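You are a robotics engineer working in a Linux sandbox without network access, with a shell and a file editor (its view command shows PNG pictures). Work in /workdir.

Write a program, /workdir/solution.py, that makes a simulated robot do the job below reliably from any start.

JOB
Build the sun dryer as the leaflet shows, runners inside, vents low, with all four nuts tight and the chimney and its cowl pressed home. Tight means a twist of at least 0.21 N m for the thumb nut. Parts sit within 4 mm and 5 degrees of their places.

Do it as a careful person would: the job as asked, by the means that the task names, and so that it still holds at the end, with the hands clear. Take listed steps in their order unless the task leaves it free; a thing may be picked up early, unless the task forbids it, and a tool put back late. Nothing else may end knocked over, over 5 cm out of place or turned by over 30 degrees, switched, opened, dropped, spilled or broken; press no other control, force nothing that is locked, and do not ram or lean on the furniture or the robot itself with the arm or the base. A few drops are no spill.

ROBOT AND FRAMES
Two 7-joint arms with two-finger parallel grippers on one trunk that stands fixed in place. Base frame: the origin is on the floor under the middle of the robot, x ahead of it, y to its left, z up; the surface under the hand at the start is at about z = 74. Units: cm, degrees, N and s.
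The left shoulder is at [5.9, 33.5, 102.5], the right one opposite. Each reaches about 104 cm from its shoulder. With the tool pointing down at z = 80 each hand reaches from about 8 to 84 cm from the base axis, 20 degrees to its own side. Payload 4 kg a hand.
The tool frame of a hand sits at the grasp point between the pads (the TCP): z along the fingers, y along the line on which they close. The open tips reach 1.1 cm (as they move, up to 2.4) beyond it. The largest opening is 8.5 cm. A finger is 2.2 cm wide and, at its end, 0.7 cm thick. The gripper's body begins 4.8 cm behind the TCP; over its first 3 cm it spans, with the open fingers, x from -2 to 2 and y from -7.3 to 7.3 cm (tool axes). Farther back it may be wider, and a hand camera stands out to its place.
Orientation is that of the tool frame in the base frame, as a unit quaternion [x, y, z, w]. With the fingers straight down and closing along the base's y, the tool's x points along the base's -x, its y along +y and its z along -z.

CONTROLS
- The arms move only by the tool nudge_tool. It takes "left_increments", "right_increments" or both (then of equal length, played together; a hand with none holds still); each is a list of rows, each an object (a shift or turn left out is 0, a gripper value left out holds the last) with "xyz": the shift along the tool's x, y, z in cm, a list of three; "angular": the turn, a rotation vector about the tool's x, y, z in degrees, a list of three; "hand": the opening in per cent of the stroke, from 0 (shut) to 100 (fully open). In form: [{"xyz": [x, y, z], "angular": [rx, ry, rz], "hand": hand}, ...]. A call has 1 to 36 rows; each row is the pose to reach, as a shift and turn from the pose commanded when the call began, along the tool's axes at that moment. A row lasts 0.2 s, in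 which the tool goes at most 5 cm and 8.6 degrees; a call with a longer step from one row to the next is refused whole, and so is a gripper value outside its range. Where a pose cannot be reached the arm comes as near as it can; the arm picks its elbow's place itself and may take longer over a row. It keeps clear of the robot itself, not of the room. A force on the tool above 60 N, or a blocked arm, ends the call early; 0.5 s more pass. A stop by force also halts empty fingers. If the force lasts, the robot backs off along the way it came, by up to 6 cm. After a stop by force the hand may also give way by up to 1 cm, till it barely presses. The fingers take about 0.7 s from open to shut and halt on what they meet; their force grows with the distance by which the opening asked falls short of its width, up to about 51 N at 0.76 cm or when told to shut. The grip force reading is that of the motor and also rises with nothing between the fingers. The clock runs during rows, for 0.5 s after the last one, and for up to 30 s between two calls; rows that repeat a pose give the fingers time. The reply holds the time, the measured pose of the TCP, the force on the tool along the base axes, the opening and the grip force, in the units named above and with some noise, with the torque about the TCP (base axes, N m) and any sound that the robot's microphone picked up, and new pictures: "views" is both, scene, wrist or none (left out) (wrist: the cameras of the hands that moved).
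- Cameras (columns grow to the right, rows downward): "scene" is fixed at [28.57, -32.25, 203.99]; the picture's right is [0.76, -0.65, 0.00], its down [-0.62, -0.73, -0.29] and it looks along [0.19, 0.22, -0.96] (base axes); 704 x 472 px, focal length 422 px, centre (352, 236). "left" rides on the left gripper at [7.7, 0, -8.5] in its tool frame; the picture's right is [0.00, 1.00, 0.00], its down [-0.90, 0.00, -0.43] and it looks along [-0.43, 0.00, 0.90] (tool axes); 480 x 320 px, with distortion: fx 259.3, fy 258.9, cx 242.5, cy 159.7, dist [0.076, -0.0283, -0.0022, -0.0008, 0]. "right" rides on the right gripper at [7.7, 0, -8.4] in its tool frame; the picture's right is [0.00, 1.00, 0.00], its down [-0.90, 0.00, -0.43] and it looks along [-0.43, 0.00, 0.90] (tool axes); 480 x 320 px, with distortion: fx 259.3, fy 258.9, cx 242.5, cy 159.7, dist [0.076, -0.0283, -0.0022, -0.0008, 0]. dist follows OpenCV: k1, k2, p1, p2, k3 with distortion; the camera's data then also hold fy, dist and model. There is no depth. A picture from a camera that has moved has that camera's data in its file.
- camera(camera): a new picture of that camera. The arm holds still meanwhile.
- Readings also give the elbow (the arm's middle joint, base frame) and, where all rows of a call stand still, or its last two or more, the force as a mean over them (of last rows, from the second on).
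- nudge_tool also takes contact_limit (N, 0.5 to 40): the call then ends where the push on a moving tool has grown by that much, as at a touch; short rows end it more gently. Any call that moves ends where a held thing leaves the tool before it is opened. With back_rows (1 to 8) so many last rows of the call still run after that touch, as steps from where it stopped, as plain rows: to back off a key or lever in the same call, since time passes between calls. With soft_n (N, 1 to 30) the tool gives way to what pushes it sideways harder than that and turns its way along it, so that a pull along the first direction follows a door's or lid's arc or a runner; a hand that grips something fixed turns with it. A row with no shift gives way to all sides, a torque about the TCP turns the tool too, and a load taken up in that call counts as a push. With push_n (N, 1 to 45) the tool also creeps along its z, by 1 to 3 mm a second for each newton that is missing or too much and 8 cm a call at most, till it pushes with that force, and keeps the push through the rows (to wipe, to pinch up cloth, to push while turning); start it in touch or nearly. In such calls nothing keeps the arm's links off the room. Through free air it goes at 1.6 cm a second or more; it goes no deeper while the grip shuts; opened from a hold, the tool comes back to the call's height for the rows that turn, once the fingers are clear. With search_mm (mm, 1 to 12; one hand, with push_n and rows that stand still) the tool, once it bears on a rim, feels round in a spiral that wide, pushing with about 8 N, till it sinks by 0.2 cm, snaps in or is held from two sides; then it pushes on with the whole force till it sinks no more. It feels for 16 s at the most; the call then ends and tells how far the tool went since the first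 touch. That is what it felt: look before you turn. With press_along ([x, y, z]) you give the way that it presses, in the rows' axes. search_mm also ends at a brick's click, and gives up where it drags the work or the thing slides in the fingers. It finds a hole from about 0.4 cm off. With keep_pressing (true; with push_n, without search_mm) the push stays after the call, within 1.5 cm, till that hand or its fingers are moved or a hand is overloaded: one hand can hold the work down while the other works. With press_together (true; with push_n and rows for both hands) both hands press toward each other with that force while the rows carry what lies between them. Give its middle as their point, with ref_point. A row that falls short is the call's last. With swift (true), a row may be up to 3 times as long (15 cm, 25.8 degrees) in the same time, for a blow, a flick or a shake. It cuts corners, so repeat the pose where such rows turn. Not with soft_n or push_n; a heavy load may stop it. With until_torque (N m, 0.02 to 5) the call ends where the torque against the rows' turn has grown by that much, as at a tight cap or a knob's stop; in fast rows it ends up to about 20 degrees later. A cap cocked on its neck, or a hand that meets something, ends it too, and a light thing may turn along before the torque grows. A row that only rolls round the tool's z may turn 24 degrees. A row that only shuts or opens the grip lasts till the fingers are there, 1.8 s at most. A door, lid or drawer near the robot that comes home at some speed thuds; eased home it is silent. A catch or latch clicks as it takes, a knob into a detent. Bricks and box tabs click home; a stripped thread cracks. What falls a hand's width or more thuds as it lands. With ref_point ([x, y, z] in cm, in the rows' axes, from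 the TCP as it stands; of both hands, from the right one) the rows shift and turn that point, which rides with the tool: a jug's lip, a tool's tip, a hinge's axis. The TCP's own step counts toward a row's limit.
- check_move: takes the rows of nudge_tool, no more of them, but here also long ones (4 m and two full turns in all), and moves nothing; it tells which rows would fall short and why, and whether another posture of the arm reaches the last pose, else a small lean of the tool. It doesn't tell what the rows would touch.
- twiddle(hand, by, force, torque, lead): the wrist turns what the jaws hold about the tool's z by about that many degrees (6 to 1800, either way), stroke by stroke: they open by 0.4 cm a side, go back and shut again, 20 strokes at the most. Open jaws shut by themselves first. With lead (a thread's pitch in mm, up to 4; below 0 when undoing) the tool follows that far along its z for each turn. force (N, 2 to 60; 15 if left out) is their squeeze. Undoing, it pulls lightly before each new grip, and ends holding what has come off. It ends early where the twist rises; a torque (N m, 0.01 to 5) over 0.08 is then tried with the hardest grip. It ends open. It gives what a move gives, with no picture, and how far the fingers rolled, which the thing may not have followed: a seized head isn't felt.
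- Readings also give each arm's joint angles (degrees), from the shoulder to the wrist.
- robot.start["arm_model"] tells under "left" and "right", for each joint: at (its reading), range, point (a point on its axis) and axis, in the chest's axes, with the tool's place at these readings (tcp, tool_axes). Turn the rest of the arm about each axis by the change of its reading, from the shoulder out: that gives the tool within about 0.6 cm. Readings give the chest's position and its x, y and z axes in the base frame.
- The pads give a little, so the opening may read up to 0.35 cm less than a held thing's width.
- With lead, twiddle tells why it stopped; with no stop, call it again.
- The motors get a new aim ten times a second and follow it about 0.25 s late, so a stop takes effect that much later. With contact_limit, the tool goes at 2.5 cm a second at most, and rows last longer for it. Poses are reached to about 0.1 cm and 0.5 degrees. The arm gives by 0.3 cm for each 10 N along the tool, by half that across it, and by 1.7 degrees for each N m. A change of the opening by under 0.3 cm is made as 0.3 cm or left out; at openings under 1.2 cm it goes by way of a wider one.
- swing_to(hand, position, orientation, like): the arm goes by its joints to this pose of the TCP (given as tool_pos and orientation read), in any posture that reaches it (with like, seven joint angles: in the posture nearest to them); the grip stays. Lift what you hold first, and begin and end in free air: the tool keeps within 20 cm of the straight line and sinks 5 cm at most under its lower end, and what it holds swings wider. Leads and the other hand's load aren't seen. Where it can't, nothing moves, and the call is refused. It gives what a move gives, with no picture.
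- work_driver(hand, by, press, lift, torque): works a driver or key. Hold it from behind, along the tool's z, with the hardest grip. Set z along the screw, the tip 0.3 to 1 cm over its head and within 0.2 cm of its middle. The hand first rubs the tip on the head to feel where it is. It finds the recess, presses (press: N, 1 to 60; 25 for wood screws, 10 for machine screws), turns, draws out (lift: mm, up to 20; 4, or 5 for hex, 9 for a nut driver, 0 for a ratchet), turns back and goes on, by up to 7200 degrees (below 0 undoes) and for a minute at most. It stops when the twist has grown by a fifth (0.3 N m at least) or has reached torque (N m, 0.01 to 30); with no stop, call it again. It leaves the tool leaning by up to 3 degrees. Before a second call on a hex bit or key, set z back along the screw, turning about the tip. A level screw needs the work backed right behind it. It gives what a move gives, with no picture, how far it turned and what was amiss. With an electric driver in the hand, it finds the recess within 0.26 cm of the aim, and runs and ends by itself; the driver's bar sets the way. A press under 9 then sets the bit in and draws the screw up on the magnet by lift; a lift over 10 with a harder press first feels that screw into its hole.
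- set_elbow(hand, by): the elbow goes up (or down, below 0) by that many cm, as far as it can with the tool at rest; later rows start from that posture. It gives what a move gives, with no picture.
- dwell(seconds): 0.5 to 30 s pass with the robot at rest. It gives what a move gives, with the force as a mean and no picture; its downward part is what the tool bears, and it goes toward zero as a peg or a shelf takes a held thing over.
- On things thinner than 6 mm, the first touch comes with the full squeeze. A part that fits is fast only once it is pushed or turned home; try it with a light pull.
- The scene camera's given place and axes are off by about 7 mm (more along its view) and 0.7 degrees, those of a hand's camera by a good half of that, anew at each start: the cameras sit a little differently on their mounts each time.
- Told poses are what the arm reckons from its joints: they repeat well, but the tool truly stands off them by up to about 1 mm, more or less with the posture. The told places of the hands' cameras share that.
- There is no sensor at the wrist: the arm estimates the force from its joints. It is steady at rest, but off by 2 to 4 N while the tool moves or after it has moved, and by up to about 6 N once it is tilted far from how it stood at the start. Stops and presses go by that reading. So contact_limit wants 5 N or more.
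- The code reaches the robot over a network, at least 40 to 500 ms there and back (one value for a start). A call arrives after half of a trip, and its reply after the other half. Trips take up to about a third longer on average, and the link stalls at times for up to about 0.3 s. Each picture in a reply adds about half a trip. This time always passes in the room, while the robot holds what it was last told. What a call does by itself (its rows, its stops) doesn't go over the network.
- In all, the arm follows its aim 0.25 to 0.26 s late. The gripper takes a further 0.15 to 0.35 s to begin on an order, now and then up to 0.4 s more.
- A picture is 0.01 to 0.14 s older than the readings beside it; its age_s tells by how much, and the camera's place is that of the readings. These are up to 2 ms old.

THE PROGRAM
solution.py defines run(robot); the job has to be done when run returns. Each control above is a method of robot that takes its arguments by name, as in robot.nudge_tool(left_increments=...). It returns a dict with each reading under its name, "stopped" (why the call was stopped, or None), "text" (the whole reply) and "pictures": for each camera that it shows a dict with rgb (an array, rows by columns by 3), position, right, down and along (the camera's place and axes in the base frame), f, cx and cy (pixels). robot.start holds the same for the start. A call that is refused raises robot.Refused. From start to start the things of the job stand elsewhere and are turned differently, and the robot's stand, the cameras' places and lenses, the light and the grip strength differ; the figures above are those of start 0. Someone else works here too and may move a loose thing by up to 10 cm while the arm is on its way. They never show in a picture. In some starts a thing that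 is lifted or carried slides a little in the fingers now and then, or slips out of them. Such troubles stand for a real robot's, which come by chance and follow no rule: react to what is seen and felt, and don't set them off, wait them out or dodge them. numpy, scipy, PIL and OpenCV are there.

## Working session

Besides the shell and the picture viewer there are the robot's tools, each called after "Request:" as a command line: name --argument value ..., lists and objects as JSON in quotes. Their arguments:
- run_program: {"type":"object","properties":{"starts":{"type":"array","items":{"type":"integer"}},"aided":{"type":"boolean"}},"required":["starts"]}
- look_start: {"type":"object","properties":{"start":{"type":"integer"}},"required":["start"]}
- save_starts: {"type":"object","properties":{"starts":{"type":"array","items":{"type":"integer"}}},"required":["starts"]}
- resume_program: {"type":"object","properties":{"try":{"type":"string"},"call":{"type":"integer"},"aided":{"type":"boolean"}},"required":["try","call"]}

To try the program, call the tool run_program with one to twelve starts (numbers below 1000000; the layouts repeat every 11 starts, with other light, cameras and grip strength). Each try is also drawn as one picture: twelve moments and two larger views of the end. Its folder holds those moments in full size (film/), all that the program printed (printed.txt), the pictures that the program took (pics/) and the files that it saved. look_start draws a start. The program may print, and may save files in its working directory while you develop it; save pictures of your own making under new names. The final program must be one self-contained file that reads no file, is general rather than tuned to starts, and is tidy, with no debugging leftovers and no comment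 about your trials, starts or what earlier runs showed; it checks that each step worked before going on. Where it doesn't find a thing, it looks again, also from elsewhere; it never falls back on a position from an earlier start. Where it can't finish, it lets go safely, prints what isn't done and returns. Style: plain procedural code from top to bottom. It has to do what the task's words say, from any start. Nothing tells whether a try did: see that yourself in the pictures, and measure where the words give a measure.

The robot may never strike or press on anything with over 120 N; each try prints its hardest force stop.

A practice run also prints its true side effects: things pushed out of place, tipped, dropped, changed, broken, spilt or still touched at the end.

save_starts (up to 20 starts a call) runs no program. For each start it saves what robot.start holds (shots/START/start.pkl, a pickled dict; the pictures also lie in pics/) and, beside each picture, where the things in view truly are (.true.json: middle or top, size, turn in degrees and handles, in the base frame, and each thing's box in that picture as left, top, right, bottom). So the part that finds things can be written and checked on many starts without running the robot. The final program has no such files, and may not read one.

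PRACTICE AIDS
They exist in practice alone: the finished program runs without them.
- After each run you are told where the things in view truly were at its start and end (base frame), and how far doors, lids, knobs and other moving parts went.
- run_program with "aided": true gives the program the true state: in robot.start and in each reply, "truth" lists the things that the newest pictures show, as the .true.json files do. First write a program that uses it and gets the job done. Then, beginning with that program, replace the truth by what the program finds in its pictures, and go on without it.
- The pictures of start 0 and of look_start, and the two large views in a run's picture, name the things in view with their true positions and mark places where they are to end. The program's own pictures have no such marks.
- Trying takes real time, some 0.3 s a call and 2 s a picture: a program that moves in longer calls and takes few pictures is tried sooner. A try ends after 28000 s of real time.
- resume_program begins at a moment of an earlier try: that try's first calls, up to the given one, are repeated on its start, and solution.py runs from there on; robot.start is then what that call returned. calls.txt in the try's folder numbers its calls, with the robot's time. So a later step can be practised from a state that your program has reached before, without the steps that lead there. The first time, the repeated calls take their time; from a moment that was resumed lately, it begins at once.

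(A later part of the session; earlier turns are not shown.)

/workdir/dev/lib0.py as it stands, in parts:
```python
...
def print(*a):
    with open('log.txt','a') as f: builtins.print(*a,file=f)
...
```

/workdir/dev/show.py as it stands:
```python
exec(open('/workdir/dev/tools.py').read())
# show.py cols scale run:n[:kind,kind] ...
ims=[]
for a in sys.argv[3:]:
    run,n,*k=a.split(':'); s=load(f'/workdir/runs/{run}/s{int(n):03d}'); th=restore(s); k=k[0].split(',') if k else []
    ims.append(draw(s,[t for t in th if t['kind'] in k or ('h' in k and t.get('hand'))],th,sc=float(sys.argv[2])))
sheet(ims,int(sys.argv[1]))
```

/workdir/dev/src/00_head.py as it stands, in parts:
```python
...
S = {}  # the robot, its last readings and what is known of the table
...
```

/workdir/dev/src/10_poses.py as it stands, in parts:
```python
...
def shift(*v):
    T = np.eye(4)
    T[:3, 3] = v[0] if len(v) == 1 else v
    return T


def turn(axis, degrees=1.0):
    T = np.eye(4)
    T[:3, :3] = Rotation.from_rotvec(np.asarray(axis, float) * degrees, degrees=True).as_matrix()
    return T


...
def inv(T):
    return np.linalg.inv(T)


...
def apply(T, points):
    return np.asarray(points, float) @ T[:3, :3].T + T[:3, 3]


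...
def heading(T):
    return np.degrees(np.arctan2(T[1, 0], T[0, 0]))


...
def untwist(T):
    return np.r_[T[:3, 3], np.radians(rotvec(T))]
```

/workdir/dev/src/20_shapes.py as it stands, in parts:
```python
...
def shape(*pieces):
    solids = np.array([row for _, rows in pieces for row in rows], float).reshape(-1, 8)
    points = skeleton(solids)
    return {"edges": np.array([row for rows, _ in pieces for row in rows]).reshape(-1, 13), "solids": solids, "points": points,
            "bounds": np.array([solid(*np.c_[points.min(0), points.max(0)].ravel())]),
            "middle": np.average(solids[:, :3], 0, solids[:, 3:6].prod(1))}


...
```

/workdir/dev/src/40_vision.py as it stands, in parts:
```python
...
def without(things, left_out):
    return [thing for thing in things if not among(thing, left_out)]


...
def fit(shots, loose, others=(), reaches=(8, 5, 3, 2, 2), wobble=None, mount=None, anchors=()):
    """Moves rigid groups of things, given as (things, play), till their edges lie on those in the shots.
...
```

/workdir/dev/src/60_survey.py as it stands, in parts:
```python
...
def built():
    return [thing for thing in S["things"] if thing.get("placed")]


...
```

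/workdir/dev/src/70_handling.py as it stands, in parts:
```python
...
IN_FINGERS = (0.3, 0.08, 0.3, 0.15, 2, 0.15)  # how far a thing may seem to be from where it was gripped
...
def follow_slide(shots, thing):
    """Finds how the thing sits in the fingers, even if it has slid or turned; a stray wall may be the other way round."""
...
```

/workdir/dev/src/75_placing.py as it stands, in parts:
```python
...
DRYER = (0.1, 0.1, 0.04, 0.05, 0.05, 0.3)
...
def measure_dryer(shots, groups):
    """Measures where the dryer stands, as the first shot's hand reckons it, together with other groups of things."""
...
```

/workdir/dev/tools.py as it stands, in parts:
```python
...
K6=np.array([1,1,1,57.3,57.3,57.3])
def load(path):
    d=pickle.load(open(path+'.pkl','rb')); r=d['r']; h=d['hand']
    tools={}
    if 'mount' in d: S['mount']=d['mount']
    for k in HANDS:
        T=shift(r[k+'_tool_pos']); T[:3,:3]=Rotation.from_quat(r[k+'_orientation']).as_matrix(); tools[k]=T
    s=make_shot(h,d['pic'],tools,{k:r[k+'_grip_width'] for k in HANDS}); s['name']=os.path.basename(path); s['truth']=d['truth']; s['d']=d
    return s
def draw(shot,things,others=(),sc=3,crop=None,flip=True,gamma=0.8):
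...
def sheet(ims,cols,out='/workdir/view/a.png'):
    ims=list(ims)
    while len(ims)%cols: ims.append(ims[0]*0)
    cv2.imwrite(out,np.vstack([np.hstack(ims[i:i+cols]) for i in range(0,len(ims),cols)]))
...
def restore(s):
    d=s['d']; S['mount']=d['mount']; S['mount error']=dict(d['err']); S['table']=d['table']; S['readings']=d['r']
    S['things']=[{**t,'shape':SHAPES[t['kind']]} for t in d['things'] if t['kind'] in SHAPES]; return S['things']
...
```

```bash
cd /workdir && python3 dev/show.py 2 1.5 "030_start64:37:post,h" "030_start64:38:post,h" "030_start64:39:post,h" "030_start64:40:post,h"; grep -E 'placed .* post' runs/030_start64/log.txt; grep -E 'placed .* post' runs/029_start64/log.txt; cat dev/tools.py
```

```text
placed 0.94 post 145.0 [-0.02 -0.05 -0.08  0.21  0.28  0.06]
placed 0.94 post 140.0 [ 0.01 -0.05 -0.06 -0.05 -0.15 -0.38]
placed 0.88 post 133.0 [ 0.01 -0.03 -0.03 -0.03  0.09 -0.96]
placed 0.91 post 145.0 [ 0.04 -0.01  0.04 -0.15 -0.03 -0.58]
placed 0.95 post 128.0 [ 0.06 -0.09 -0.05  0.07  0.15 -0.17]
placed 0.92 post 128.0 [ 0.01 -0.24 -0.01 -0.08 -0.06 -0.42]
placed 0.89 post 137.0 [-0.01  0.03 -0.   -0.07  0.19 -0.54]
placed 0.89 post 129.0 [-0.03 -0.07  0.02 -0.14 -0.13  0.01]
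import glob,pickle,os,sys
import numpy as np
np.set_printoptions(precision=3,suppress=True,linewidth=200)
SRC=''.join(open(f).read() for f in sorted(glob.glob('/workdir/dev/src/*.py')))
exec(compile(SRC,'SRC','exec'),globals())
S['mount error']={h:np.eye(4) for h in HANDS}
S['mount']={h:frame(np.array([7.686,0,-8.455]),np.array([-0.43,0,0.903]),Y) for h in HANDS}
S['green']={h:np.array([98.,122,95]) for h in HANDS}
K6=np.array([1,1,1,57.3,57.3,57.3])
def load(path):
    d=pickle.load(open(path+'.pkl','rb')); r=d['r']; h=d['hand']
    tools={}
    if 'mount' in d: S['mount']=d['mount']
    for k in HANDS:
        T=shift(r[k+'_tool_pos']); T[:3,:3]=Rotation.from_quat(r[k+'_orientation']).as_matrix(); tools[k]=T
    s=make_shot(h,d['pic'],tools,{k:r[k+'_grip_width'] for k in HANDS}); s['name']=os.path.basename(path); s['truth']=d['truth']; s['d']=d
    return s
def draw(shot,things,others=(),sc=3,crop=None,flip=True,gamma=0.8):
    im=cv2.resize(shot['rgb'][:,:,::-1].astype(np.uint8),None,fx=sc,fy=sc,interpolation=cv2.INTER_CUBIC)
    im=(255*(im/255.)**gamma).astype(np.uint8)
    allp=[]
    for t in things:
        P,T,o=visible_edges(shot,t,list(others)+list(things))
        if not len(P): continue
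        px=(project(shot,apply(pose_in(shot,t),P))+0.5)*sc-0.5
        allp.append(px)
        for p,k in zip(px,o): cv2.circle(im,tuple(np.round(p*16).astype(int)),16,(255,0,255) if k else (255,255,0),-1,cv2.LINE_AA,4)
    if crop is not None and allp:
        c=(np.vstack(allp).min(0)+np.vstack(allp).max(0))/2
        im=cv2.getRectSubPix(im,crop,tuple(map(float,c)))
    if flip: im=np.ascontiguousarray(im[::-1,::-1])
    cv2.putText(im,shot.get('name',''),(5,18),0,0.6,(0,255,255),2)
    return im
def sheet(ims,cols,out='/workdir/view/a.png'):
    ims=list(ims)
    while len(ims)%cols: ims.append(ims[0]*0)
    cv2.imwrite(out,np.vstack([np.hstack(ims[i:i+cols]) for i in range(0,len(ims),cols)]))
def rectify(shot,T,x0,x1,y0,y1,res,grid=1,gamma=0.8):
    xs=np.arange(x0,x1,1/res); ys=np.arange(y1,y0,-1/res)
    P=np.stack(list(np.meshgrid(xs,ys))+[np.zeros((len(ys),len(xs)))],-1)
    px=project(shot,apply(T,P)).astype(np.float32)
    im=cv2.remap(shot['rgb'][:,:,::-1].astype(np.uint8),px,None,cv2.INTER_CUBIC)
    im=(255*(im/255.)**gamma).astype(np.uint8)
    for x in np.arange(np.ceil(x0/grid)*grid,x1,grid):
        cv2.putText(im,'%g'%x,(int((x-x0)*res)-4,12),0,0.4,(0,255,255),1)
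        for y in np.arange(np.ceil(y0/grid)*grid,y1,grid): cv2.circle(im,(int(round((x-x0)*res)),int(round((y1-y)*res))),1,(255,255,0),-1)
    for y in np.arange(np.ceil(y0/grid)*grid,y1,grid): cv2.putText(im,'%g'%y,(1,int((y1-y)*res)+4),0,0.4,(0,255,255),1)
    return im
def shapefit(shots,build,p0,free,reaches=(4,3,2,2,2),others=(),wob=None):
    """build(p)->list of things; fits the named parameters by finite differences"""
    p=dict(p0)
    for reach in reaches:
        J=[];r=[];w=[]
        for si,s in enumerate(shots):
            th=build(p); alt=[build({**p,k:p[k]+1e-4}) for k in free]
            for i,t in enumerate(th):
                if t.get('only in',s) is not s: continue
                P,T,o=visible_edges(s,t,list(others)+th)
                if not len(P): continue
                W=apply(pose_in(s,t),P); px=project(s,W); al=unit(project(s,apply(pose_in(s,t),P+0.01*T))-px); n=np.c_[al[:,1],-al[:,0]]
                off,c=match_edges(s,px,n,reach); j=np.zeros((len(P),len(free)))
                for k,a in enumerate(alt):
                    P2,_,_=visible_edges(s,a[i],list(others)+a)
                    if len(P2)==len(P): j[:,k]=((project(s,apply(pose_in(s,a[i]),P2))-px)*n).sum(1)/1e-4
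                    else: c=c*0
                J.append(j); r.append(off); w.append(np.clip((c-1.5)/8,0,1)*np.where(o,1,0.5))
        J=np.vstack(J); r=np.concatenate(r); w=np.concatenate(w); x=np.zeros(len(free))
        for sc in np.geomspace(0.6*reach,0.2*reach,6):
            ww=w/(1+((r-J@x)/sc)**2)**2
            H=(J.T*ww)@J+np.eye(len(free))*1; x=np.linalg.solve(H,(J.T*ww)@r)
        for k,d in zip(free,x): p[k]+=d
    sd=0.4*np.sqrt(np.diag(np.linalg.inv(H)))
    print('  '.join('%s=%.3f(%.3f)'%(k,p[k],s) for k,s in zip(free,sd)),'| med',np.median(abs(r[w>0.3])).round(3))
    return p

def start_of(n):
    d=pickle.load(open(f'/workdir/shots/{n}/start.pkl','rb')); learn_arms(d); S.update(readings=d,things=[],table=74.0); return d
def restore(s):
    d=s['d']; S['mount']=d['mount']; S['mount error']=dict(d['err']); S['table']=d['table']; S['readings']=d['r']
    S['things']=[{**t,'shape':SHAPES[t['kind']]} for t in d['things'] if t['kind'] in SHAPES]; return S['things']
start_of(0)

KINDS={'dryer base':('base',1.2),'corner post':('post',-5.8),'end wall':('end wall',-5.5),'vented wall':('vented wall',-5.5),'heat plate':('heat plate',-1.4),'drying screen':('screen',-1.4),'glazed lid':('lid',-1.85),'thermometer':('thermometer',-1.7),'thumb nut':('nut',-0.85)}
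def true_things(truths):
    out=[]
    for tr in truths:
        for t in tr or []:
            k,dz=KINDS[t['name']]
            P=shift(np.array(t['centre'],float))@turn(Z,t['yaw'])@shift(0,-0.39*(k=='end wall'),dz)
            if not any(o['kind']==k and np.linalg.norm(o['pose'][:3,3]-P[:3,3])<0.5 for o in out): out.append({**make_thing(k,P),'tilt':t.get('tilt')})
    return out
def survey_data(n,run='007'):
    shots=[load(f[:-4]) for f in sorted(glob.glob(f'/workdir/runs/{run}_start{n}/s*.pkl'))]
    restore(shots[0]); S['things']=[]
    return shots,true_things([s['truth'] for s in shots])

PAL=np.array([(60,110,60),(30,60,130),(80,220,240),(0,0,0),(0,0,255),(255,255,255)],np.uint8)
def classim(s):
    c=colour_classes(s); im=PAL[c]; im[c<0]=(160,80,160); return cv2.resize(np.ascontiguousarray(im[::-1,::-1]),None,fx=2,fy=2,interpolation=0)

def state(n):
    start_of(n); r=S['readings']
    d,truth=pickle.load(open(f'/workdir/view/state{n}.pk','rb')); S.update(d); S['readings']=r
    for t in S['things']: t['shape']=SHAPES[t['kind']]
    if not any(t['kind']=='end wall' for t in S['things']):
        import json
        row=sorted([t for t in truth if t['kind'].endswith('wall')],key=lambda t:t['pose'][0,3])
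        for t in row: t['pose']=frame(t['pose'][:3,3],Z,row[0]['pose'][:3,0])
        S['things']+=row; add_rack(row)
    if not any(t['kind']=='screen' for t in S['things']): S['things']+=[t for t in truth if t['kind']=='screen']
    return truth
def log(*a,**k): print(*a,**k)

def ckpt(run,name,shot=None):
    d,a,b=pickle.load(open(f'/workdir/runs/{run}/state_{name}.pk','rb')); S.update(d)
    if 'readings' not in d: S['readings']=pickle.load(open(f'/workdir/runs/{run}/s{b:03d}.pkl','rb'))['r']
    for t in S['things']: t['shape']=SHAPES[t['kind']]
```

View /workdir/view/a.png

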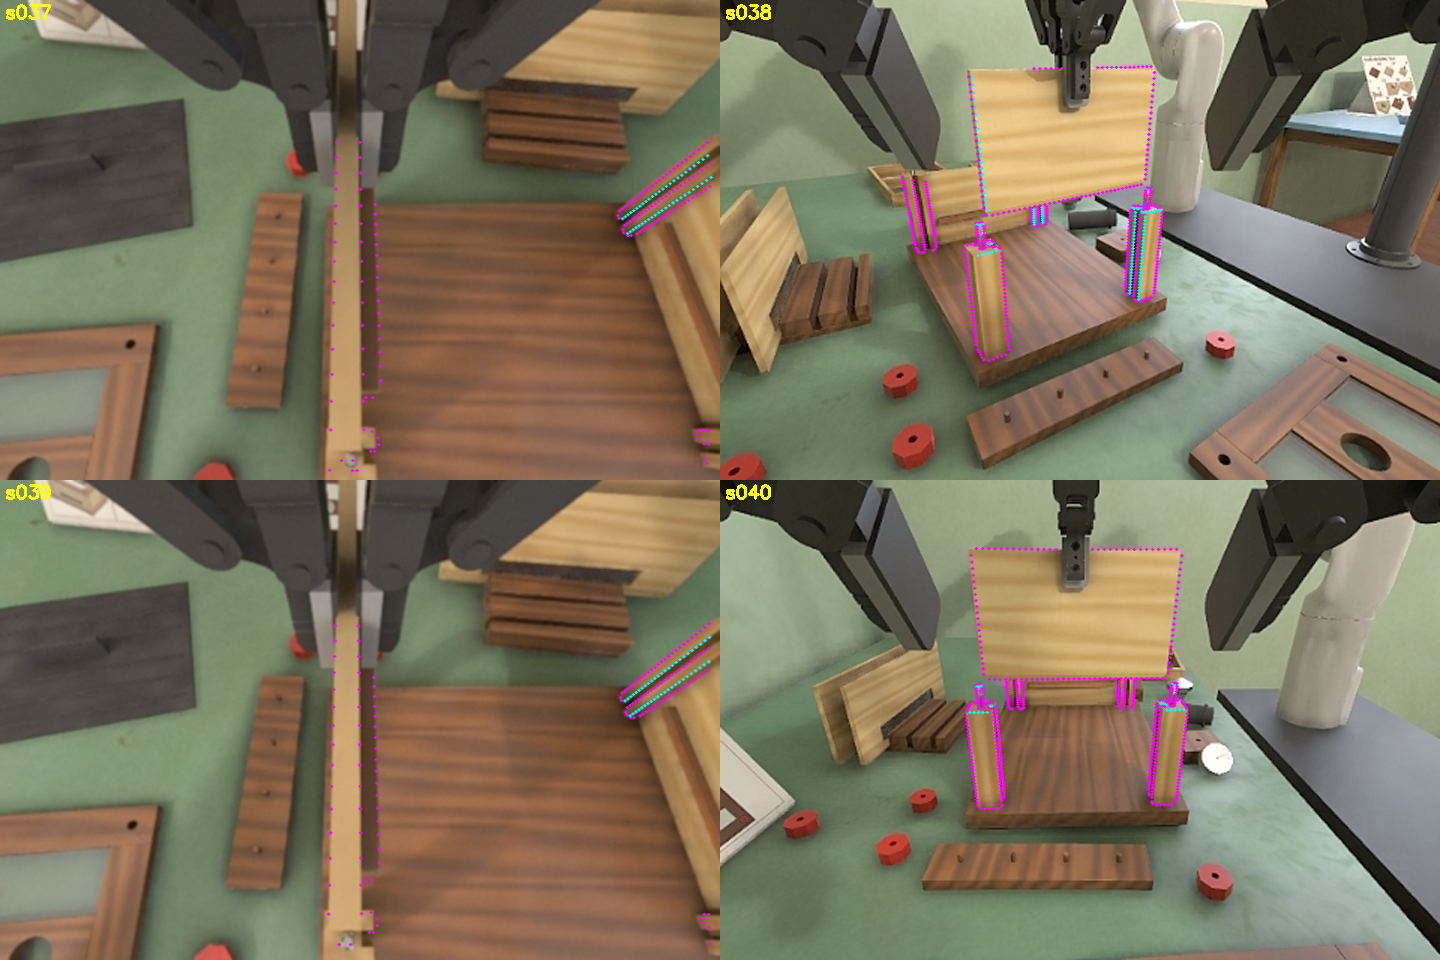

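```bash
cd /workdir/dev && cat > t.py <<'E'
exec(open('/workdir/dev/tools.py').read())
run='/workdir/runs/030_start64/'
s=load(run+'s038'); print(s['truth'][0])
for n in (37,38,39,40,41,42,43,44,46,48,50,56,58,60):
    s=load(run+'s%03d'%n); th=restore(s); base=[t for t in th if t['kind']=='base'][0]
    B=[t for t in s['truth'] if t['name']=='dryer base']
    if not B: continue
    Bp=shift(np.array(B[0]['centre'],float))@turn(Z,B[0]['yaw'])@shift(0,0,1.2)
    out=[]
    for t in s['truth']:
        if t['name'] in('corner post','end wall'):
            p=apply(inv(Bp),np.array(t['centre'],float)[None])[0]
            if p[0]<-10 and abs(p[1])<11: out.append('%s %s yaw %.1f tilt %s'%(t['name'][:3],p.round(2),t['yaw']-B[0]['yaw'],t.get('tilt')))
    print(n,s['hand'],'base err',(untwist(inv(Bp)@base['pose'])*K6).round(2),' | '.join(out))
E
python3 t.py
```

```text
{'name': 'dryer base', 'centre': [45.1, -19.5, 75.2], 'size': [31.0, 23.0, 2.4], 'yaw': -88.0, 'tilt': 0, 'foot_top_z': [74.0, 76.4]}
37 right base err [ 0.07  0.15 -0.05  0.05 -0.01  0.34] cor [-13.29   9.17   5.8 ] yaw -90.0 tilt 0 | cor [-13.23  -9.24   5.8 ] yaw 0.0 tilt 0 | end [-12.8    0.15  19.3 ] yaw -90.0 tilt 1
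38 left base err [ 0.07  0.15 -0.05  0.05 -0.01  0.34] cor [-13.29   9.17   5.8 ] yaw -90.0 tilt 0 | cor [-13.23  -9.24   5.8 ] yaw 0.0 tilt 0 | end [-12.8    0.15  19.2 ] yaw -90.0 tilt 0
39 right base err [ 0.06  0.24 -0.04  0.04 -0.02  0.55] cor [-13.29   9.17   5.8 ] yaw -90.0 tilt 0 | cor [-13.23  -9.24   5.8 ] yaw 0.0 tilt 0 | end [-12.7    0.24  19.3 ] yaw -90.0 tilt 0
40 left base err [ 0.06  0.24 -0.04  0.04 -0.02  0.55] cor [-13.29   9.17   5.8 ] yaw -90.0 tilt 0 | cor [-13.23  -9.24   5.8 ] yaw 0.0 tilt 0 | end [-12.7    0.24  19.3 ] yaw -90.0 tilt 0
41 right base err [ 0.03  0.26 -0.03  0.02 -0.04  0.44] cor [-13.29   9.17   5.8 ] yaw -89.0 tilt 0 | cor [-13.23  -9.24   5.8 ] yaw 0.0 tilt 0 | end [-12.62  -0.36  19.4 ] yaw -90.0 tilt 6
42 left base err [ 0.03  0.26 -0.03  0.02 -0.04  0.44] cor [-13.29   9.17   5.8 ] yaw -89.0 tilt 0 | cor [-13.23  -9.24   5.8 ] yaw 0.0 tilt 0 | end [-12.72  -0.36  19.5 ] yaw -90.0 tilt 6
43 right base err [ 0.03  0.23 -0.02  0.02 -0.07  0.38] cor [-13.29   9.17   5.8 ] yaw -90.0 tilt 0 | cor [-13.23  -9.24   5.8 ] yaw 0.0 tilt 0 | end [-12.6    0.24  19.4 ] yaw -90.0 tilt 1
44 left base err [ 0.03  0.23 -0.02  0.02 -0.07  0.38] cor [-13.29   9.17   5.8 ] yaw -90.0 tilt 0 | cor [-13.23  -9.24   5.8 ] yaw 0.0 tilt 0 | end [-12.7    0.24  19.4 ] yaw -90.0 tilt 1
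46 left base err [ 0.04  0.27 -0.02  0.01 -0.08  0.53] cor [-13.29   9.17   5.8 ] yaw -90.0 tilt 0 | cor [-13.23  -9.24   5.8 ] yaw 0.0 tilt 0 | end [-12.7    0.14  19.3 ] yaw -89.0 tilt 0
48 left base err [ 0.08  0.3  -0.    0.01 -0.12  0.43] cor [-13.29   9.17   5.8 ] yaw -90.0 tilt 0 | cor [-13.23  -9.24   5.8 ] yaw 0.0 tilt 0 | end [-12.7    0.24  19.4 ] yaw -90.0 tilt 2
50 left base err [ 0.02  0.16 -0.01  0.01 -0.12  0.48] cor [-13.29   9.17   5.8 ] yaw -90.0 tilt 0 | cor [-13.23  -9.24   5.8 ] yaw 0.0 tilt 0 | end [-12.71  -0.16  19.3 ] yaw -89.0 tilt 1
56 left base err [ 0.02  0.19 -0.01  0.01 -0.13  0.45] cor [-13.29   9.17   5.8 ] yaw -90.0 tilt 0 | cor [-13.13  -9.25   5.8 ] yaw 0.0 tilt 0 | end [-12.71  -0.06  19.4 ] yaw -90.0 tilt 1
58 left base err [ 0.07  0.24  0.    0.01 -0.14  0.52] cor [-13.29   9.17   5.8 ] yaw -88.0 tilt 0 | cor [-13.13  -9.15   5.8 ] yaw 0.0 tilt 0 | end [-12.61  -0.16  19.4 ] yaw -90.0 tilt 3
60 left base err [ 0.09  0.22 -0.01  0.01 -0.15  0.5 ] cor [-13.29   9.17   5.8 ] yaw -88.0 tilt 0 | cor [-13.13  -9.15   5.8 ] yaw 0.0 tilt 0 | end [-12.61   0.04  19.4 ] yaw -89.0 tilt 0
```

```bash
cd /workdir/dev && cat > t.py <<'E'
exec(open('/workdir/dev/tools.py').read())
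run='/workdir/runs/030_start64/'
s=load(run+'s040'); s2=load(run+'s041'); th=restore(s); 
import copy
s39=load(run+'s039'); th=restore(s39)
print([ (t['kind'],t.get('hand')) for t in th if t.get('placed') or t.get('hand')])
print(S['mount error'])
print({k:v for k,v in s['d'].items() if k in('wobble',)}, s.keys())
ims=[]
for sh in (s,):
    im=draw(sh,[t for t in th if t['kind']=='post' or t.get('hand')],th,sc=6)
    H,W=im.shape[:2]
    ims.append(im[int(0.1*H):int(0.72*H),int(0.3*W):int(0.72*W)])
cv2.imwrite('/workdir/view/a.png',ims[0])
E
python3 t.py; cat /workdir/dev/src/40_vision.py
```

```text
[('base', None), ('post', None), ('post', None), ('post', None), ('post', None), ('end wall', None), ('end wall', 'right')]
{'left': array([[ 1.   ,  0.003,  0.002, -0.153],
       [-0.003,  1.   ,  0.002, -0.161],
       [-0.002, -0.002,  1.   , -0.308],
       [ 0.   ,  0.   ,  0.   ,  1.   ]]), 'right': array([[ 1.   , -0.002, -0.007, -0.144],
       [ 0.002,  1.   , -0.001, -0.304],
       [ 0.007,  0.001,  1.   , -0.285],
       [ 0.   ,  0.   ,  0.   ,  1.   ]])}
{} dict_keys(['hand', 'rgb', 'contrast', 'lens', 'told', 'tools', 'widths', 'wobble', 'name', 'truth', 'd'])
# ---------------------------------------------------------------- measuring in pictures
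# A shot is a picture with the tool's pose. A thing is a dict with its shape, its pose and, while it is carried,
# the hand that holds it; the pose is then in the frame of that tool.

CONTRAST = np.array([[0.3, 0.3, 0.2], [1.0, -1.0, 0.0], [0.35, 0.35, -0.7]], np.float32)


def among(thing, things):
    return any(thing is other for other in things)


def without(things, left_out):
    return [thing for thing in things if not among(thing, left_out)]


def told_pose(picture):
    return frame(picture["position"], np.array(picture["along"]), np.array(picture["right"]))


def make_shot(hand, picture, tools, widths):
    rgb = picture["rgb"].astype(np.float32)
    lens = (picture["f"], picture.get("fy", picture["f"]), picture["cx"], picture["cy"], *picture.get("dist", np.zeros(5)))
    return {"hand": hand, "rgb": rgb, "contrast": cv2.GaussianBlur(rgb @ CONTRAST.T, (0, 0), 0.6), "lens": lens,
            "told": tools[hand] @ S["mount"][hand], "tools": tools, "widths": widths, "wobble": np.eye(4)}


def eye_pose(shot):
    return shot["told"] @ S["mount error"][shot["hand"]] @ shot["wobble"]


def to_pixels(shot, points):
    """Pixels of points in the camera's frame; those out of sight land outside the picture."""
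    fx, fy, cx, cy, k1, k2, p1, p2, k3 = shot["lens"]
    depth = np.maximum(points[..., 2], 1e-3)
    x, y = points[..., 0] / depth, points[..., 1] / depth
    r2 = x * x + y * y
    radial = np.where(r2 < 2, 1 + r2 * (k1 + r2 * (k2 + r2 * k3)), 1e3)
    return np.stack([fx * (x * radial + 2 * p1 * x * y + p2 * (r2 + 2 * x * x)) + cx - 0.5,
                     fy * (y * radial + 2 * p2 * x * y + p1 * (r2 + 2 * y * y)) + cy - 0.5], -1)


def project(shot, points):
    return to_pixels(shot, apply(inv(eye_pose(shot)), points))


def inside(shot, pixels, margin):
    rows, columns = shot["rgb"].shape[:2]
    return (pixels > margin).all(-1) & (pixels < np.array([columns, rows]) - 1 - margin).all(-1)


def sample(image, pixels):
    grid = pixels.astype(np.float32).reshape(len(pixels), -1, 2)
    values = cv2.remap(image, grid, None, cv2.INTER_LINEAR, borderMode=cv2.BORDER_REPLICATE)
    return values.reshape(pixels.shape[:-1] + image.shape[2:])


def pose_in(shot, thing):
    return shot["tools"][thing["hand"]] @ thing["pose"] if thing.get("hand") else thing["pose"]


def hidden(shot, points, things, grow=0.1):
    """Which points are hidden by these things or by the hands."""
    eye = eye_pose(shot)[:3, 3]
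    screens = [(pose_in(shot, thing), thing["shape"], grow) for thing in things]
    screens += [(tool, hand_shape(shot["widths"][hand], hand != shot["hand"]), 0.1) for hand, tool in shot["tools"].items()]
    result = np.zeros(len(points), bool)
    for pose, body, margin in screens:
        back = inv(pose)
        own_points, own_eye = apply(back, points), apply(back, eye)
        behind = ~result & blocked(own_points, own_eye, body["bounds"], margin)
        if behind.any():
            result[behind] = blocked(own_points[behind], own_eye, body["solids"], margin)
    return result


def visible_edges(shot, thing, others):
    """The thing's edge samples that the shot shows: points and tangents in its frame, and which are outlines."""
    pose = pose_in(shot, thing)
    eye = apply(inv(pose), eye_pose(shot)[:3, 3])
    rows = thing["shape"]["edges"]
    points, tangents, radius = rows[:, :3].copy(), rows[:, 3:6], rows[:, 12]
    limb = radius != 0
    if limb.any():
        to_eye = (eye - points[limb]) * [1, 1, 0]
        cos = np.minimum(np.abs(radius[limb]) / np.maximum(np.linalg.norm(to_eye, axis=1), 1e-6), 1)[:, None]
        points[limb] += (np.abs(radius[limb, None]) * cos * unit(to_eye)
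                         + radius[limb, None] * np.sqrt(1 - cos ** 2) * np.cross(Z, unit(to_eye)))
    sight = unit(eye - points)
    facing = np.stack([(rows[:, 6:9] * sight).sum(1), (rows[:, 9:12] * sight).sum(1)], 1)
    outline = limb | ((facing.max(1) > 0.05) & (facing.min(1) <= 0.03))
    keep = (outline | (facing.min(1) > 0.25)) & (np.abs((tangents * sight).sum(1)) < 0.98)
    keep &= inside(shot, project(shot, apply(pose, points)), 5)
    if keep.any():
        keep[keep] = ~blocked(points[keep], eye, thing["shape"]["solids"], -0.02)
        keep[keep] = ~hidden(shot, apply(pose, points[keep] + 0.3 * sight[keep]), without(others, [thing]))
    return points[keep], tangents[keep], outline[keep]


def match_edges(shot, pixels, normals, reach):
    """For each pixel the offset along its normal to the likeliest edge, and that edge's contrast."""
    steps = np.arange(-reach - 1, reach + 1.01, 0.5)
    along = np.stack([-normals[:, 1], normals[:, 0]], 1)
    grid = (pixels[:, None, None] + steps[None, :, None, None] * normals[:, None, None]
            + np.array([-1, 0, 1])[None, None, :, None] * along[:, None, None])
    profile = sample(shot["contrast"], grid).mean(2)
    slope = np.linalg.norm(profile[:, 2:] - profile[:, :-2], axis=2)
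    peak = (slope[:, 1:-1] >= slope[:, :-2]) & (slope[:, 1:-1] >= slope[:, 2:])
    score = peak * np.sqrt(slope[:, 1:-1]) * np.exp(-0.5 * (steps[2:-2] / (0.8 * reach)) ** 2)
    best, row = score.argmax(1) + 1, np.arange(len(pixels))
    before, top, after = slope[row, best - 1], slope[row, best], slope[row, best + 1]
    fine = np.clip(0.5 * (before - after) / np.minimum(before - 2 * top + after, -1e-6), -1, 1)
    return steps[best + 1] + 0.5 * fine, top * (score.max(1) > 0)


def edge_terms(shot, thing, samples, reach):
    """Offsets of the matched edges, their contrast, the points in the camera's frame and how the offsets change as these move."""
    points, tangents, _ = samples
    view = inv(eye_pose(shot)) @ pose_in(shot, thing)
    seen = apply(view, points)
    pixels = to_pixels(shot, seen)
    along = unit(to_pixels(shot, seen + 0.01 * tangents @ view[:3, :3].T) - pixels)
    normals = np.stack([along[:, 1], -along[:, 0]], 1)
    slope = np.stack([((to_pixels(shot, seen + 0.001 * axis) - pixels) * normals).sum(1) for axis in (X, Y, Z)], 1) / 0.001
    return *match_edges(shot, pixels, normals, reach), seen, slope


def leverage(points, slope, pivot):
    """How the offsets change as the points are shifted along and turned about the pivot's axes."""
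    slope = slope @ pivot[:3, :3]
    return np.c_[slope, np.cross(apply(inv(pivot), points), slope)]


def fit(shots, loose, others=(), reaches=(8, 5, 3, 2, 2), wobble=None, mount=None, anchors=()):
    """Moves rigid groups of things, given as (things, play), till their edges lie on those in the shots.

    A play is how far a pose may be off, along and about the axes of the table or of the tool that holds it. With
    wobble each shot's camera but the first may be off by such a play too, and with mount the cameras on their mounts.
    Anchors are measured but stay put. Each thing notes the share of its outline that was seen.
    """
    blocks = [(group, play, np.eye(4) if group[0].get("hand") else shift(group[0]["pose"][:3, 3])) for group, play in loose]
    blocks += [([shot], wobble, None) for shot in shots[1:] if wobble] + [([hand], mount, None) for hand in HANDS if mount]
    stiffness = np.array([1 / np.maximum(np.r_[play[:3], np.radians(play[3:])], 1e-5) ** 2 for _, play, _ in blocks]).ravel()
    things = list({id(thing): thing for group in [anchors] + [group for group, _ in loose] for thing in group}.values())
    others = without(others, things) + things
    drift = np.zeros(len(stiffness))
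    for round_, reach in enumerate(reaches):
        if round_ % 2 == 0:
            pairs = [(shot, thing, visible_edges(shot, thing, others)) for shot in shots for thing in things
                     if not among(thing, shot.get("disregard", ()))]
        rows, offsets, weights = [], [], []
        found = {id(thing): np.zeros(3) for thing in things}
        for shot, thing, samples in pairs:
            if not len(outline := samples[2]):
                continue
            offset, contrast, seen, slope = edge_terms(shot, thing, samples, reach)
            row = np.zeros((len(offset), len(blocks), 6))
            for i, (group, _, pivot) in enumerate(blocks):
                if among(thing, group):
                    row[:, i] = leverage(seen, slope, inv(eye_pose(shot)) @ pose_in(shot, {**thing, "pose": pivot}))
                elif group == [shot["hand"]] or (among(shot, group) and thing.get("hand") != shot["hand"]):
                    row[:, i] = -leverage(seen, slope, np.eye(4))
            rows.append(row.reshape(len(offset), -1))
            offsets.append(offset)
            weights.append(np.clip((contrast - 1.5) / 8, 0, 1) * np.where(outline, 1, 0.5 if reach <= 3 else 0.1))
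            contrast = contrast * (np.abs(offset) < 1)
            found[id(thing)] += (outline & (contrast > 3)).sum(), outline.sum(), np.clip(contrast / 4 - 1, -0.6, 1).sum()
        for thing, (matched, shown, support) in zip(things, found.values()):
            thing.update(seen=matched / (shown + 4), shown=shown, support=support)
        if not rows or not blocks:
            break
        rows, offsets, weights = np.vstack(rows), np.concatenate(offsets), np.concatenate(weights)
        step = np.zeros(len(stiffness))
        for scale in np.geomspace(0.6 * reach, 0.2 * reach, 6):
            weight = weights / (1 + ((offsets - rows @ step) / scale) ** 2) ** 2 * 4 / reach ** 2
            step = np.linalg.solve((rows.T * weight) @ rows + np.diag(stiffness), (rows.T * weight) @ offsets - stiffness * drift)
        drift += step
        for (group, _, pivot), change in zip(blocks, map(twist, step.reshape(-1, 6))):
            for member in group:
                if pivot is not None:
                    member["pose"] = pivot @ change @ inv(pivot) @ member["pose"]
                elif member in HANDS:
                    S["mount error"][member] = S["mount error"][member] @ change
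                else:
                    member["wobble"] = member["wobble"] @ change


def share_seen(things):
    return np.average([thing["seen"] for thing in things], weights=[thing["shown"] + 0.1 for thing in things])
```

View /workdir/view/a.png

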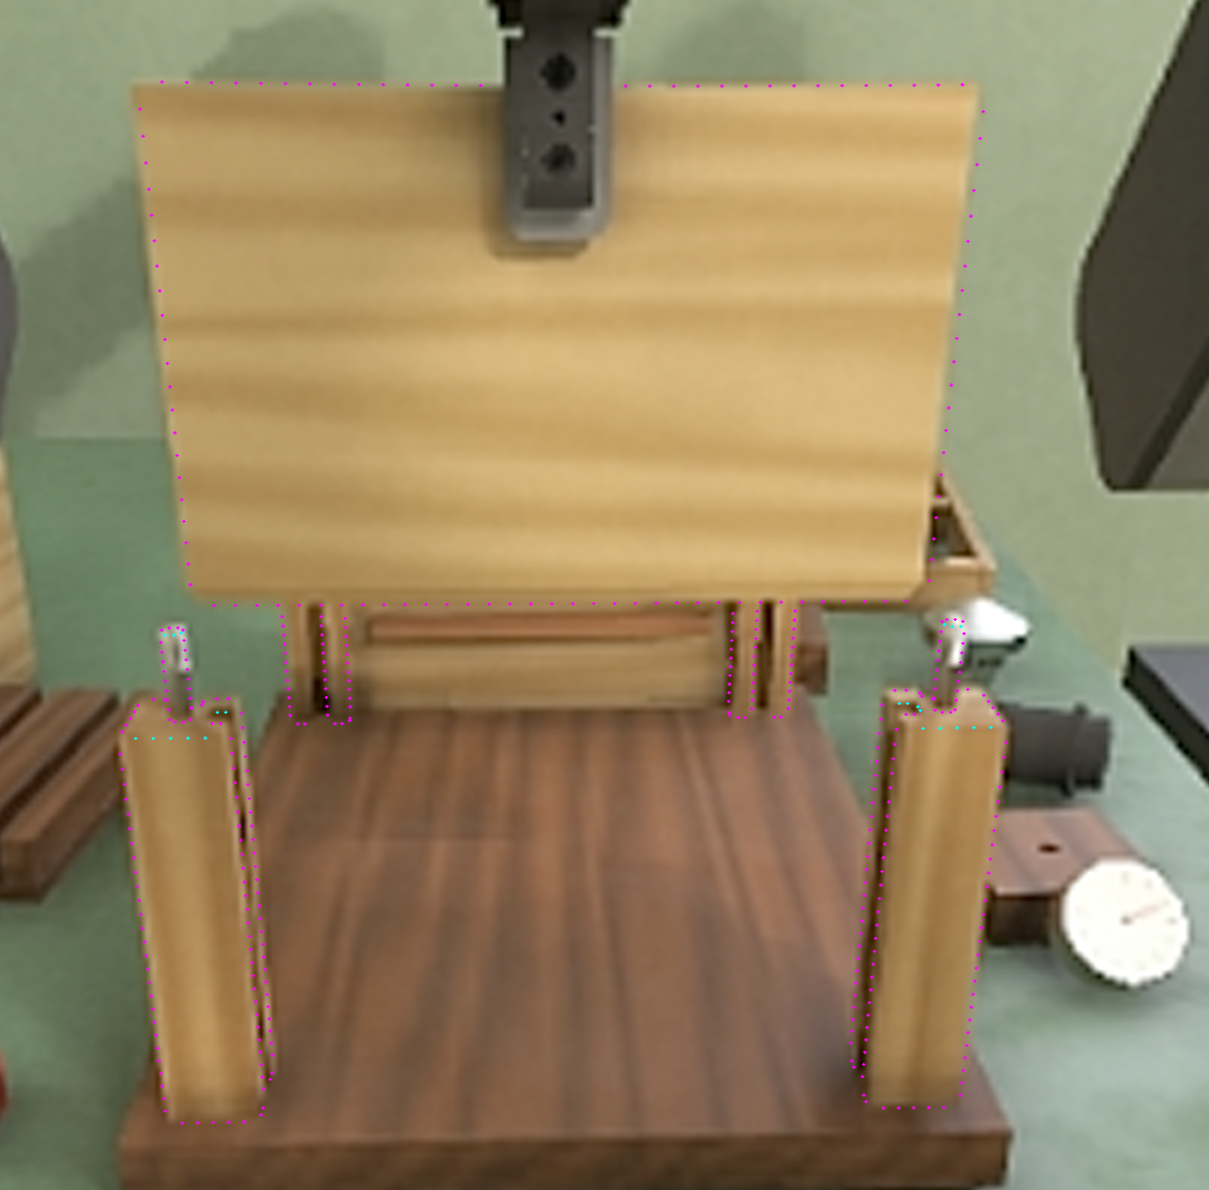

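```bash
cd /workdir/dev && cat > t.py <<'E'
exec(open('/workdir/dev/tools.py').read())
run='/workdir/runs/030_start64/'
ims=[]
for n in (38,42,44,46,48,50,52,54,56):
    s=load(run+'s%03d'%n); nx=load(run+'s%03d'%(n+1)); th=restore(nx); 
    ims.append(draw(s,[t for t in th if t['kind']=='post' or t.get('hand')],th,sc=1.1))
sheet(ims,3)
E
python3 t.py; grep -n "IN_FINGERS" src/*.py; cat src/77_sliding.py; sed -n '/^def look_at/,/^def /p' src/*.py;  sed -n '/^def insight/,/^def /p' src/*.py
```

```text
src/70_handling.py:3:IN_FINGERS = (0.3, 0.08, 0.3, 0.15, 2, 0.15)  # how far a thing may seem to be from where it was gripped
src/70_handling.py:119:            fit(shots, [([trials[-1]], IN_FINGERS)], without(S["things"], [thing]), (10, 7, 4, 3, 2, 1.5))
src/75_placing.py:34:    measure_dryer(shots, [([thing], IN_FINGERS)] + [([host], (0.05, 0.05, 0.03, 0.3, 0.3, 0.2))] * (host is not S["base"]))
# ---------------------------------------------------------------- sliding a thing out of a tight spot

def slides(thing):
    """The shifts by which the thing can be slid over what it lies on."""
    others, middle = without(S["things"], [thing]), middle_of([thing])

    def gap(way):
        pose = shift(way + 0.4 * Z) @ thing["pose"]
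        return min(gap_between(pose, thing["shape"], where(other), other["shape"]) for other in others)
    for way in np.array(EIGHT_WAYS) @ S["base"]["pose"][:3, :3].T:
        for distance in range(2, 15, 2):
            ahead = middle + (distance + 1) * way
            level = abs(floor_under(ahead, others) - floor_under(middle, others)) < 0.3
            if not level or inside_table(ahead) < 3 or gap(distance * way) < min(gap(0 * way), 0.3) - 0.1:
                break
            yield distance * way


def cost_after(thing, way):
    """How awkward the thing is to take once it has been slid that way."""
    start, thing["pose"] = thing["pose"], shift(way) @ thing["pose"]
    best = best_pick(thing, 0.25)
    thing["pose"] = start
    return best[0] + np.linalg.norm(way) / 5 if best else np.inf


def best_touch(thing, way):
    """The best pose in which shut fingers rest on the thing and can go that way with it, as (cost, hand, pose)."""
    top, options = np.r_[middle_of([thing])[:2], floor_under(middle_of([thing]), [thing])], []
    for hand, lean, yaw, roll in itertools.product(HANDS, range(0, 61, 15), range(0, 360, 30), range(0, 360, 45)):
        pose = turn(Z, yaw) @ turn(Y, lean) @ turn(Z, roll) @ DOWN
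        points = apply(pose, hand_shape(0)["points"])
        pose = shift(top - points[points[:, 2] < points[:, 2].min() + 0.05].mean(0)) @ pose
        options.append(((lean / 30) ** 2 + strain(hand, [raised(pose, 3), pose, shift(way) @ pose]), hand, pose))

    def room(hand, pose):
        places = between(pose, shift(way) @ pose, 2) + [raised(pose, up) for up in (0, 3, 6, 9, 12)]
        return 0 if crosses(hand, pose) else min(clearance(hand, place, 0, ignore=[thing]) for place in places)
    return roomiest(options, room, 0.3)


def slide_free(thing):
    """Draws a thing that cannot be taken where it lies, with the finger tips on its top, to where it can."""
    thing["stray"] = True
    for cost, way in sorted(((cost_after(thing, way), way) for way in list(slides(thing))), key=lambda choice: choice[0]):
        if touch := cost < np.inf and best_touch(thing, way):
            _, hand, pose = touch
            log('SLIDE',thing['kind'],way,hand,'%.1f %.1f slant %.0f'%(cost,touch[0],slant(pose)))
            set_opening(hand, 0)
            travel(hand, raised(pose, 3))
            if move(hand, raised(pose, -0.8), step=0.3, contact_limit=6):
                move(hand, shift(way) @ tool_pose(hand), step=0.6, **pressing(hand, 8))
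                thing["pose"] = shift(way) @ thing["pose"]
            withdraw(hand, 0)
            return
def look_at(subjects, target, hands=HANDS, distances=(28, 38), dips=(45, 65, 90), taken=()):
    """A shot of the subjects by a free hand; None if no hand gets a view."""
    views = [(score, hand, pose) for hand in hands if not held(hand)
             for score, pose in best_views(hand, subjects, target, distances, dips, taken)[:3]]
    for _, hand, pose in sorted(views, key=lambda view: -view[0]):
        try:
            travel(hand, pose, FULL_OPENING, make_way=False)
            return photo(hand)
        except Trouble:
            pass
    return None


def around(point, radius):
def insight(shot, thing):
    """A logarithmic measure of how well the shot pins the thing down."""
    points, tangents, _ = visible_edges(shot, thing, S["things"])
    sights = apply(inv(pose_in(shot, thing)), eye_pose(shot)[:3, 3]) - points
    normals = unit(np.cross(tangents, sights)) * 30 / np.linalg.norm(sights, axis=1, keepdims=True)
    return np.linalg.slogdet(normals.T @ normals + 0.3 * np.eye(3))[1] / 3


def best_views(hand, subjects, target, distances, dips, taken=()):
```

View /workdir/view/a.png

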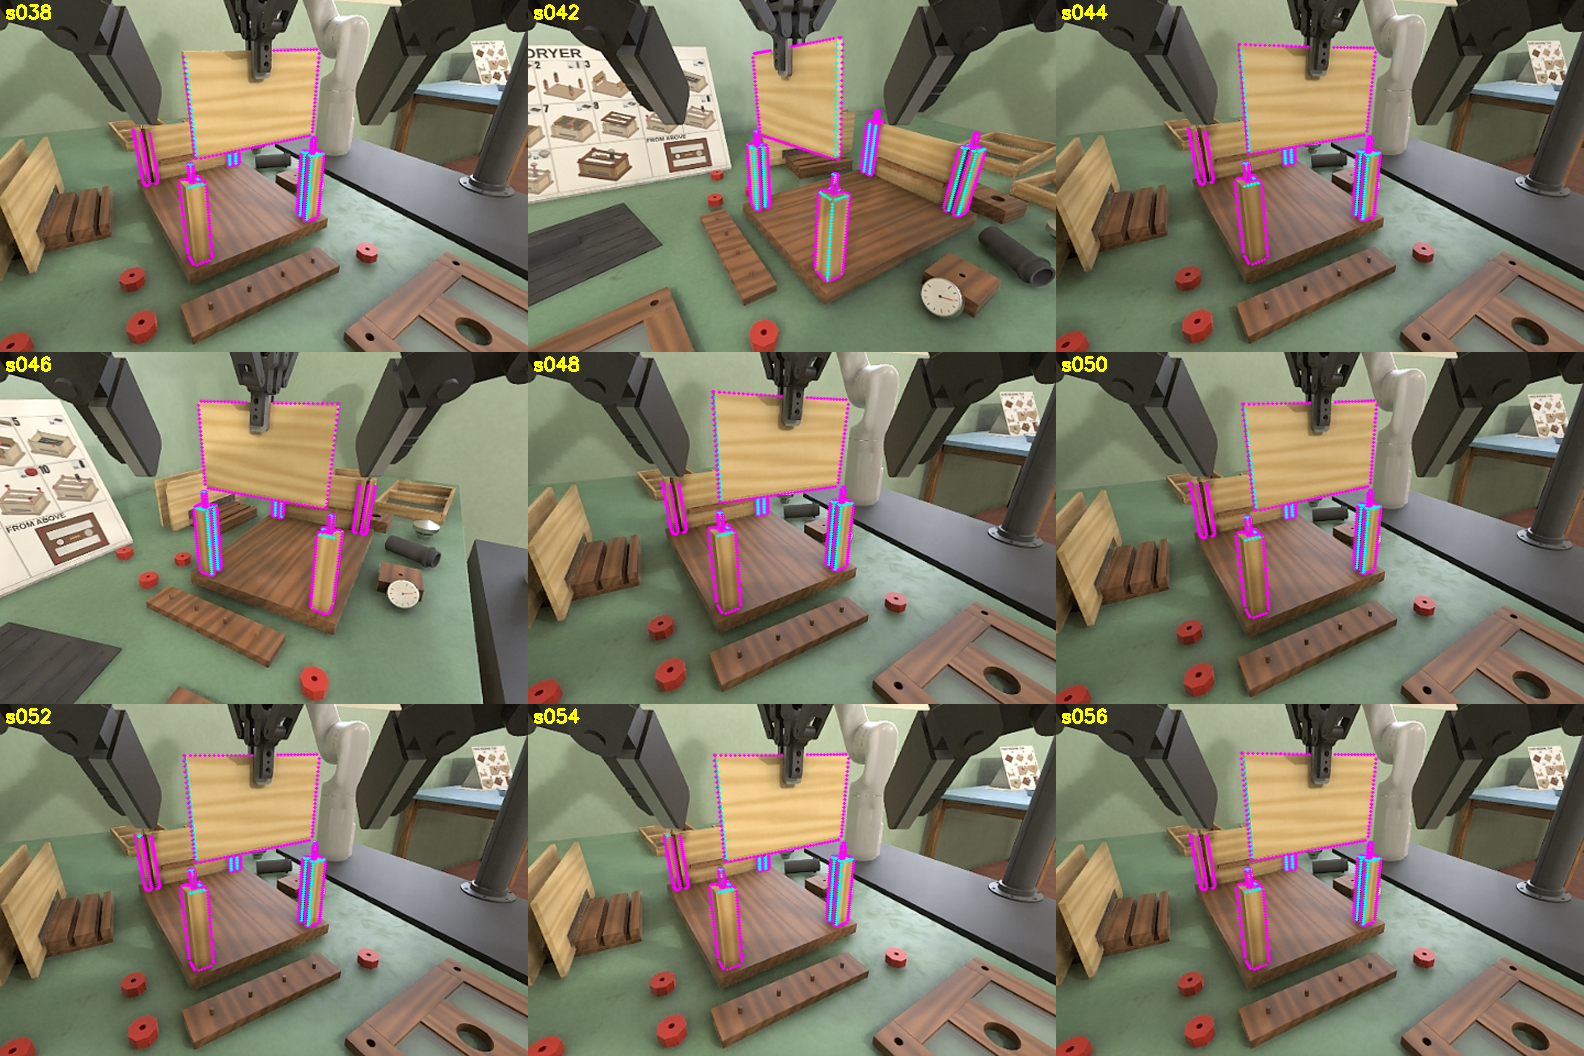

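```bash
cd /workdir/dev && cat > t.py <<'E'
exec(open('/workdir/dev/tools.py').read())
run='/workdir/runs/030_start64/'
walls=[];shots=[];aims=[]
for n in range(37,60,2):
    r=load(run+'s%03d'%n); l=load(run+'s%03d'%(n+1)); th=restore(load(run+'s%03d'%(n+2)))
    w=[t for t in th if t.get('hand')]
    if not w: break
    # pose as measured in this pair
    th=restore(l); w=[t for t in th if t.get('hand')][0]
    follow_slide([r,l],w)
    base=[t for t in th if t['kind']=='base'][0]; S['base']=base
    measure_dryer([r,l],[([w],IN_FINGERS)])
    print(n,(untwist(w['pose'])[:3]).round(2),'y axis',w['pose'][:3,1].round(4), 'base',base['pose'][:3,3].round(2),round(heading(base['pose']),2),(untwist(l['wobble'])*K6).round(2))
    walls.append(w); shots+= [r,l]; r['own']=l['own']=w; aims.append(base['pose'])
for s in shots: s['disregard']=[w for w in walls if w is not s['own']]
posts=[t for t in th if t['kind']=='post']; fixed=[t for t in built()]
import copy
def hidden2(shot,points,things,grow=0.1,h=hidden): return h(shot,points,[t for t in things if not (t.get('hand') and t is not shot['own'])],grow)
hidden=hidden2
p0=[p['pose'].copy() for p in posts]; w0=[w['pose'].copy() for w in walls]
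others=without(S['things'],[t for t in S['things'] if t.get('hand')])
fit(shots,[(fixed,DRYER),(walls,(.3,.3,.3,1,1,1))]+[([w],(.1,.001,.1,.001,1,.001)) for w in walls]+[([p],(.03,.03,.02,.7,.7,1)) for p in posts],others,(3,2,2,1.5,1.5),(0.05,0.05,0.05,0.1,0.1,0.1),(.3,.3,.3,.5,.5,.5))
print('mount',{h:(untwist(m)*K6).round(2) for h,m in S['mount error'].items()})
print('base',base['pose'][:3,3].round(2),round(heading(base['pose']),2))
for p in posts:
    print('post top',apply(inv(base['pose'])@p['pose'],np.array([0,0,11.])).round(2),'foot',apply(inv(base['pose'])@p['pose'],np.array([0,0,0.])).round(2))
for w,a,b in zip(walls,w0,aims):
    # where the wall's lower corners would be if the aim is followed
    target=b@shift(-13.2,0,11)@turn(Z,-90)
    P=inv(base['pose'])@target@inv(a)@w['pose']
    print(apply(P,np.array([[-8.5,0,0],[8.5,0,0.]])).round(2).tolist())
E
python3 t.py
```

```text
37 [ 0.18  0.05 10.55] y axis [-0.    -1.     0.001] base [ 45.34 -19.55  76.36] -87.45 [-0.07 -0.01 -0.05  0.13  0.15 -0.09]
39 [-0.01  0.03 10.62] y axis [ 0.    -1.    -0.001] base [ 45.36 -19.53  76.37] -87.56 [-0.02  0.    0.    0.12  0.12 -0.03]
41 [ 0.99  0.04 10.47] y axis [-0.    -1.    -0.001] base [ 45.33 -19.52  76.38] -87.62 [-0.03  0.01  0.02  0.02  0.06  0.03]
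43 [ 0.8   0.03 10.46] y axis [ 0.    -1.    -0.001] base [ 45.37 -19.53  76.38] -87.47 [-0.02 -0.03 -0.1   0.07  0.17 -0.06]
45 [ 0.71  0.04 10.47] y axis [ 0.001 -1.    -0.001] base [ 45.4  -19.57  76.4 ] -87.57 [-0.01  0.05  0.06  0.11  0.11 -0.01]
47 [ 0.24  0.03 10.47] y axis [ 0.001 -1.    -0.001] base [ 45.26 -19.52  76.39] -87.52 [-0.08 -0.03 -0.09  0.13  0.17  0.06]
49 [ 0.48  0.04 10.42] y axis [ 0.001 -1.    -0.   ] base [ 45.33 -19.58  76.38] -87.46 [ 0.   -0.02 -0.08  0.08  0.16 -0.13]
51 [ 0.32  0.03 10.44] y axis [ 0.    -1.    -0.001] base [ 45.33 -19.52  76.39] -87.48 [-0.02 -0.06 -0.12  0.09  0.05 -0.01]
53 [ 0.32  0.03 10.42] y axis [ 0.    -1.    -0.001] base [ 45.29 -19.52  76.39] -87.55 [-0.03 -0.03 -0.11  0.1  -0.   -0.01]
55 [ 0.15  0.03 10.41] y axis [ 0.001 -1.    -0.001] base [ 45.34 -19.56  76.4 ] -87.48 [-0.05 -0.02 -0.12  0.04  0.22 -0.03]
57 [ 0.71  0.05 10.32] y axis [ 0. -1.  0.] base [ 45.32 -19.58  76.39] -87.5 [-0.02 -0.03 -0.1   0.07  0.16 -0.07]Traceback (most recent call last):
  File "/workdir/dev/t.py", line 5, in <module>
    r=load(run+'s%03d'%n); l=load(run+'s%03d'%(n+1)); th=restore(load(run+'s%03d'%(n+2)))
                                                                 ~~~~^^^^^^^^^^^^^^^^^^^
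  File "<string>", line 11, in load
FileNotFoundError: [Errno 2] No such file or directory: '/workdir/runs/030_start64/s061.pkl'
```

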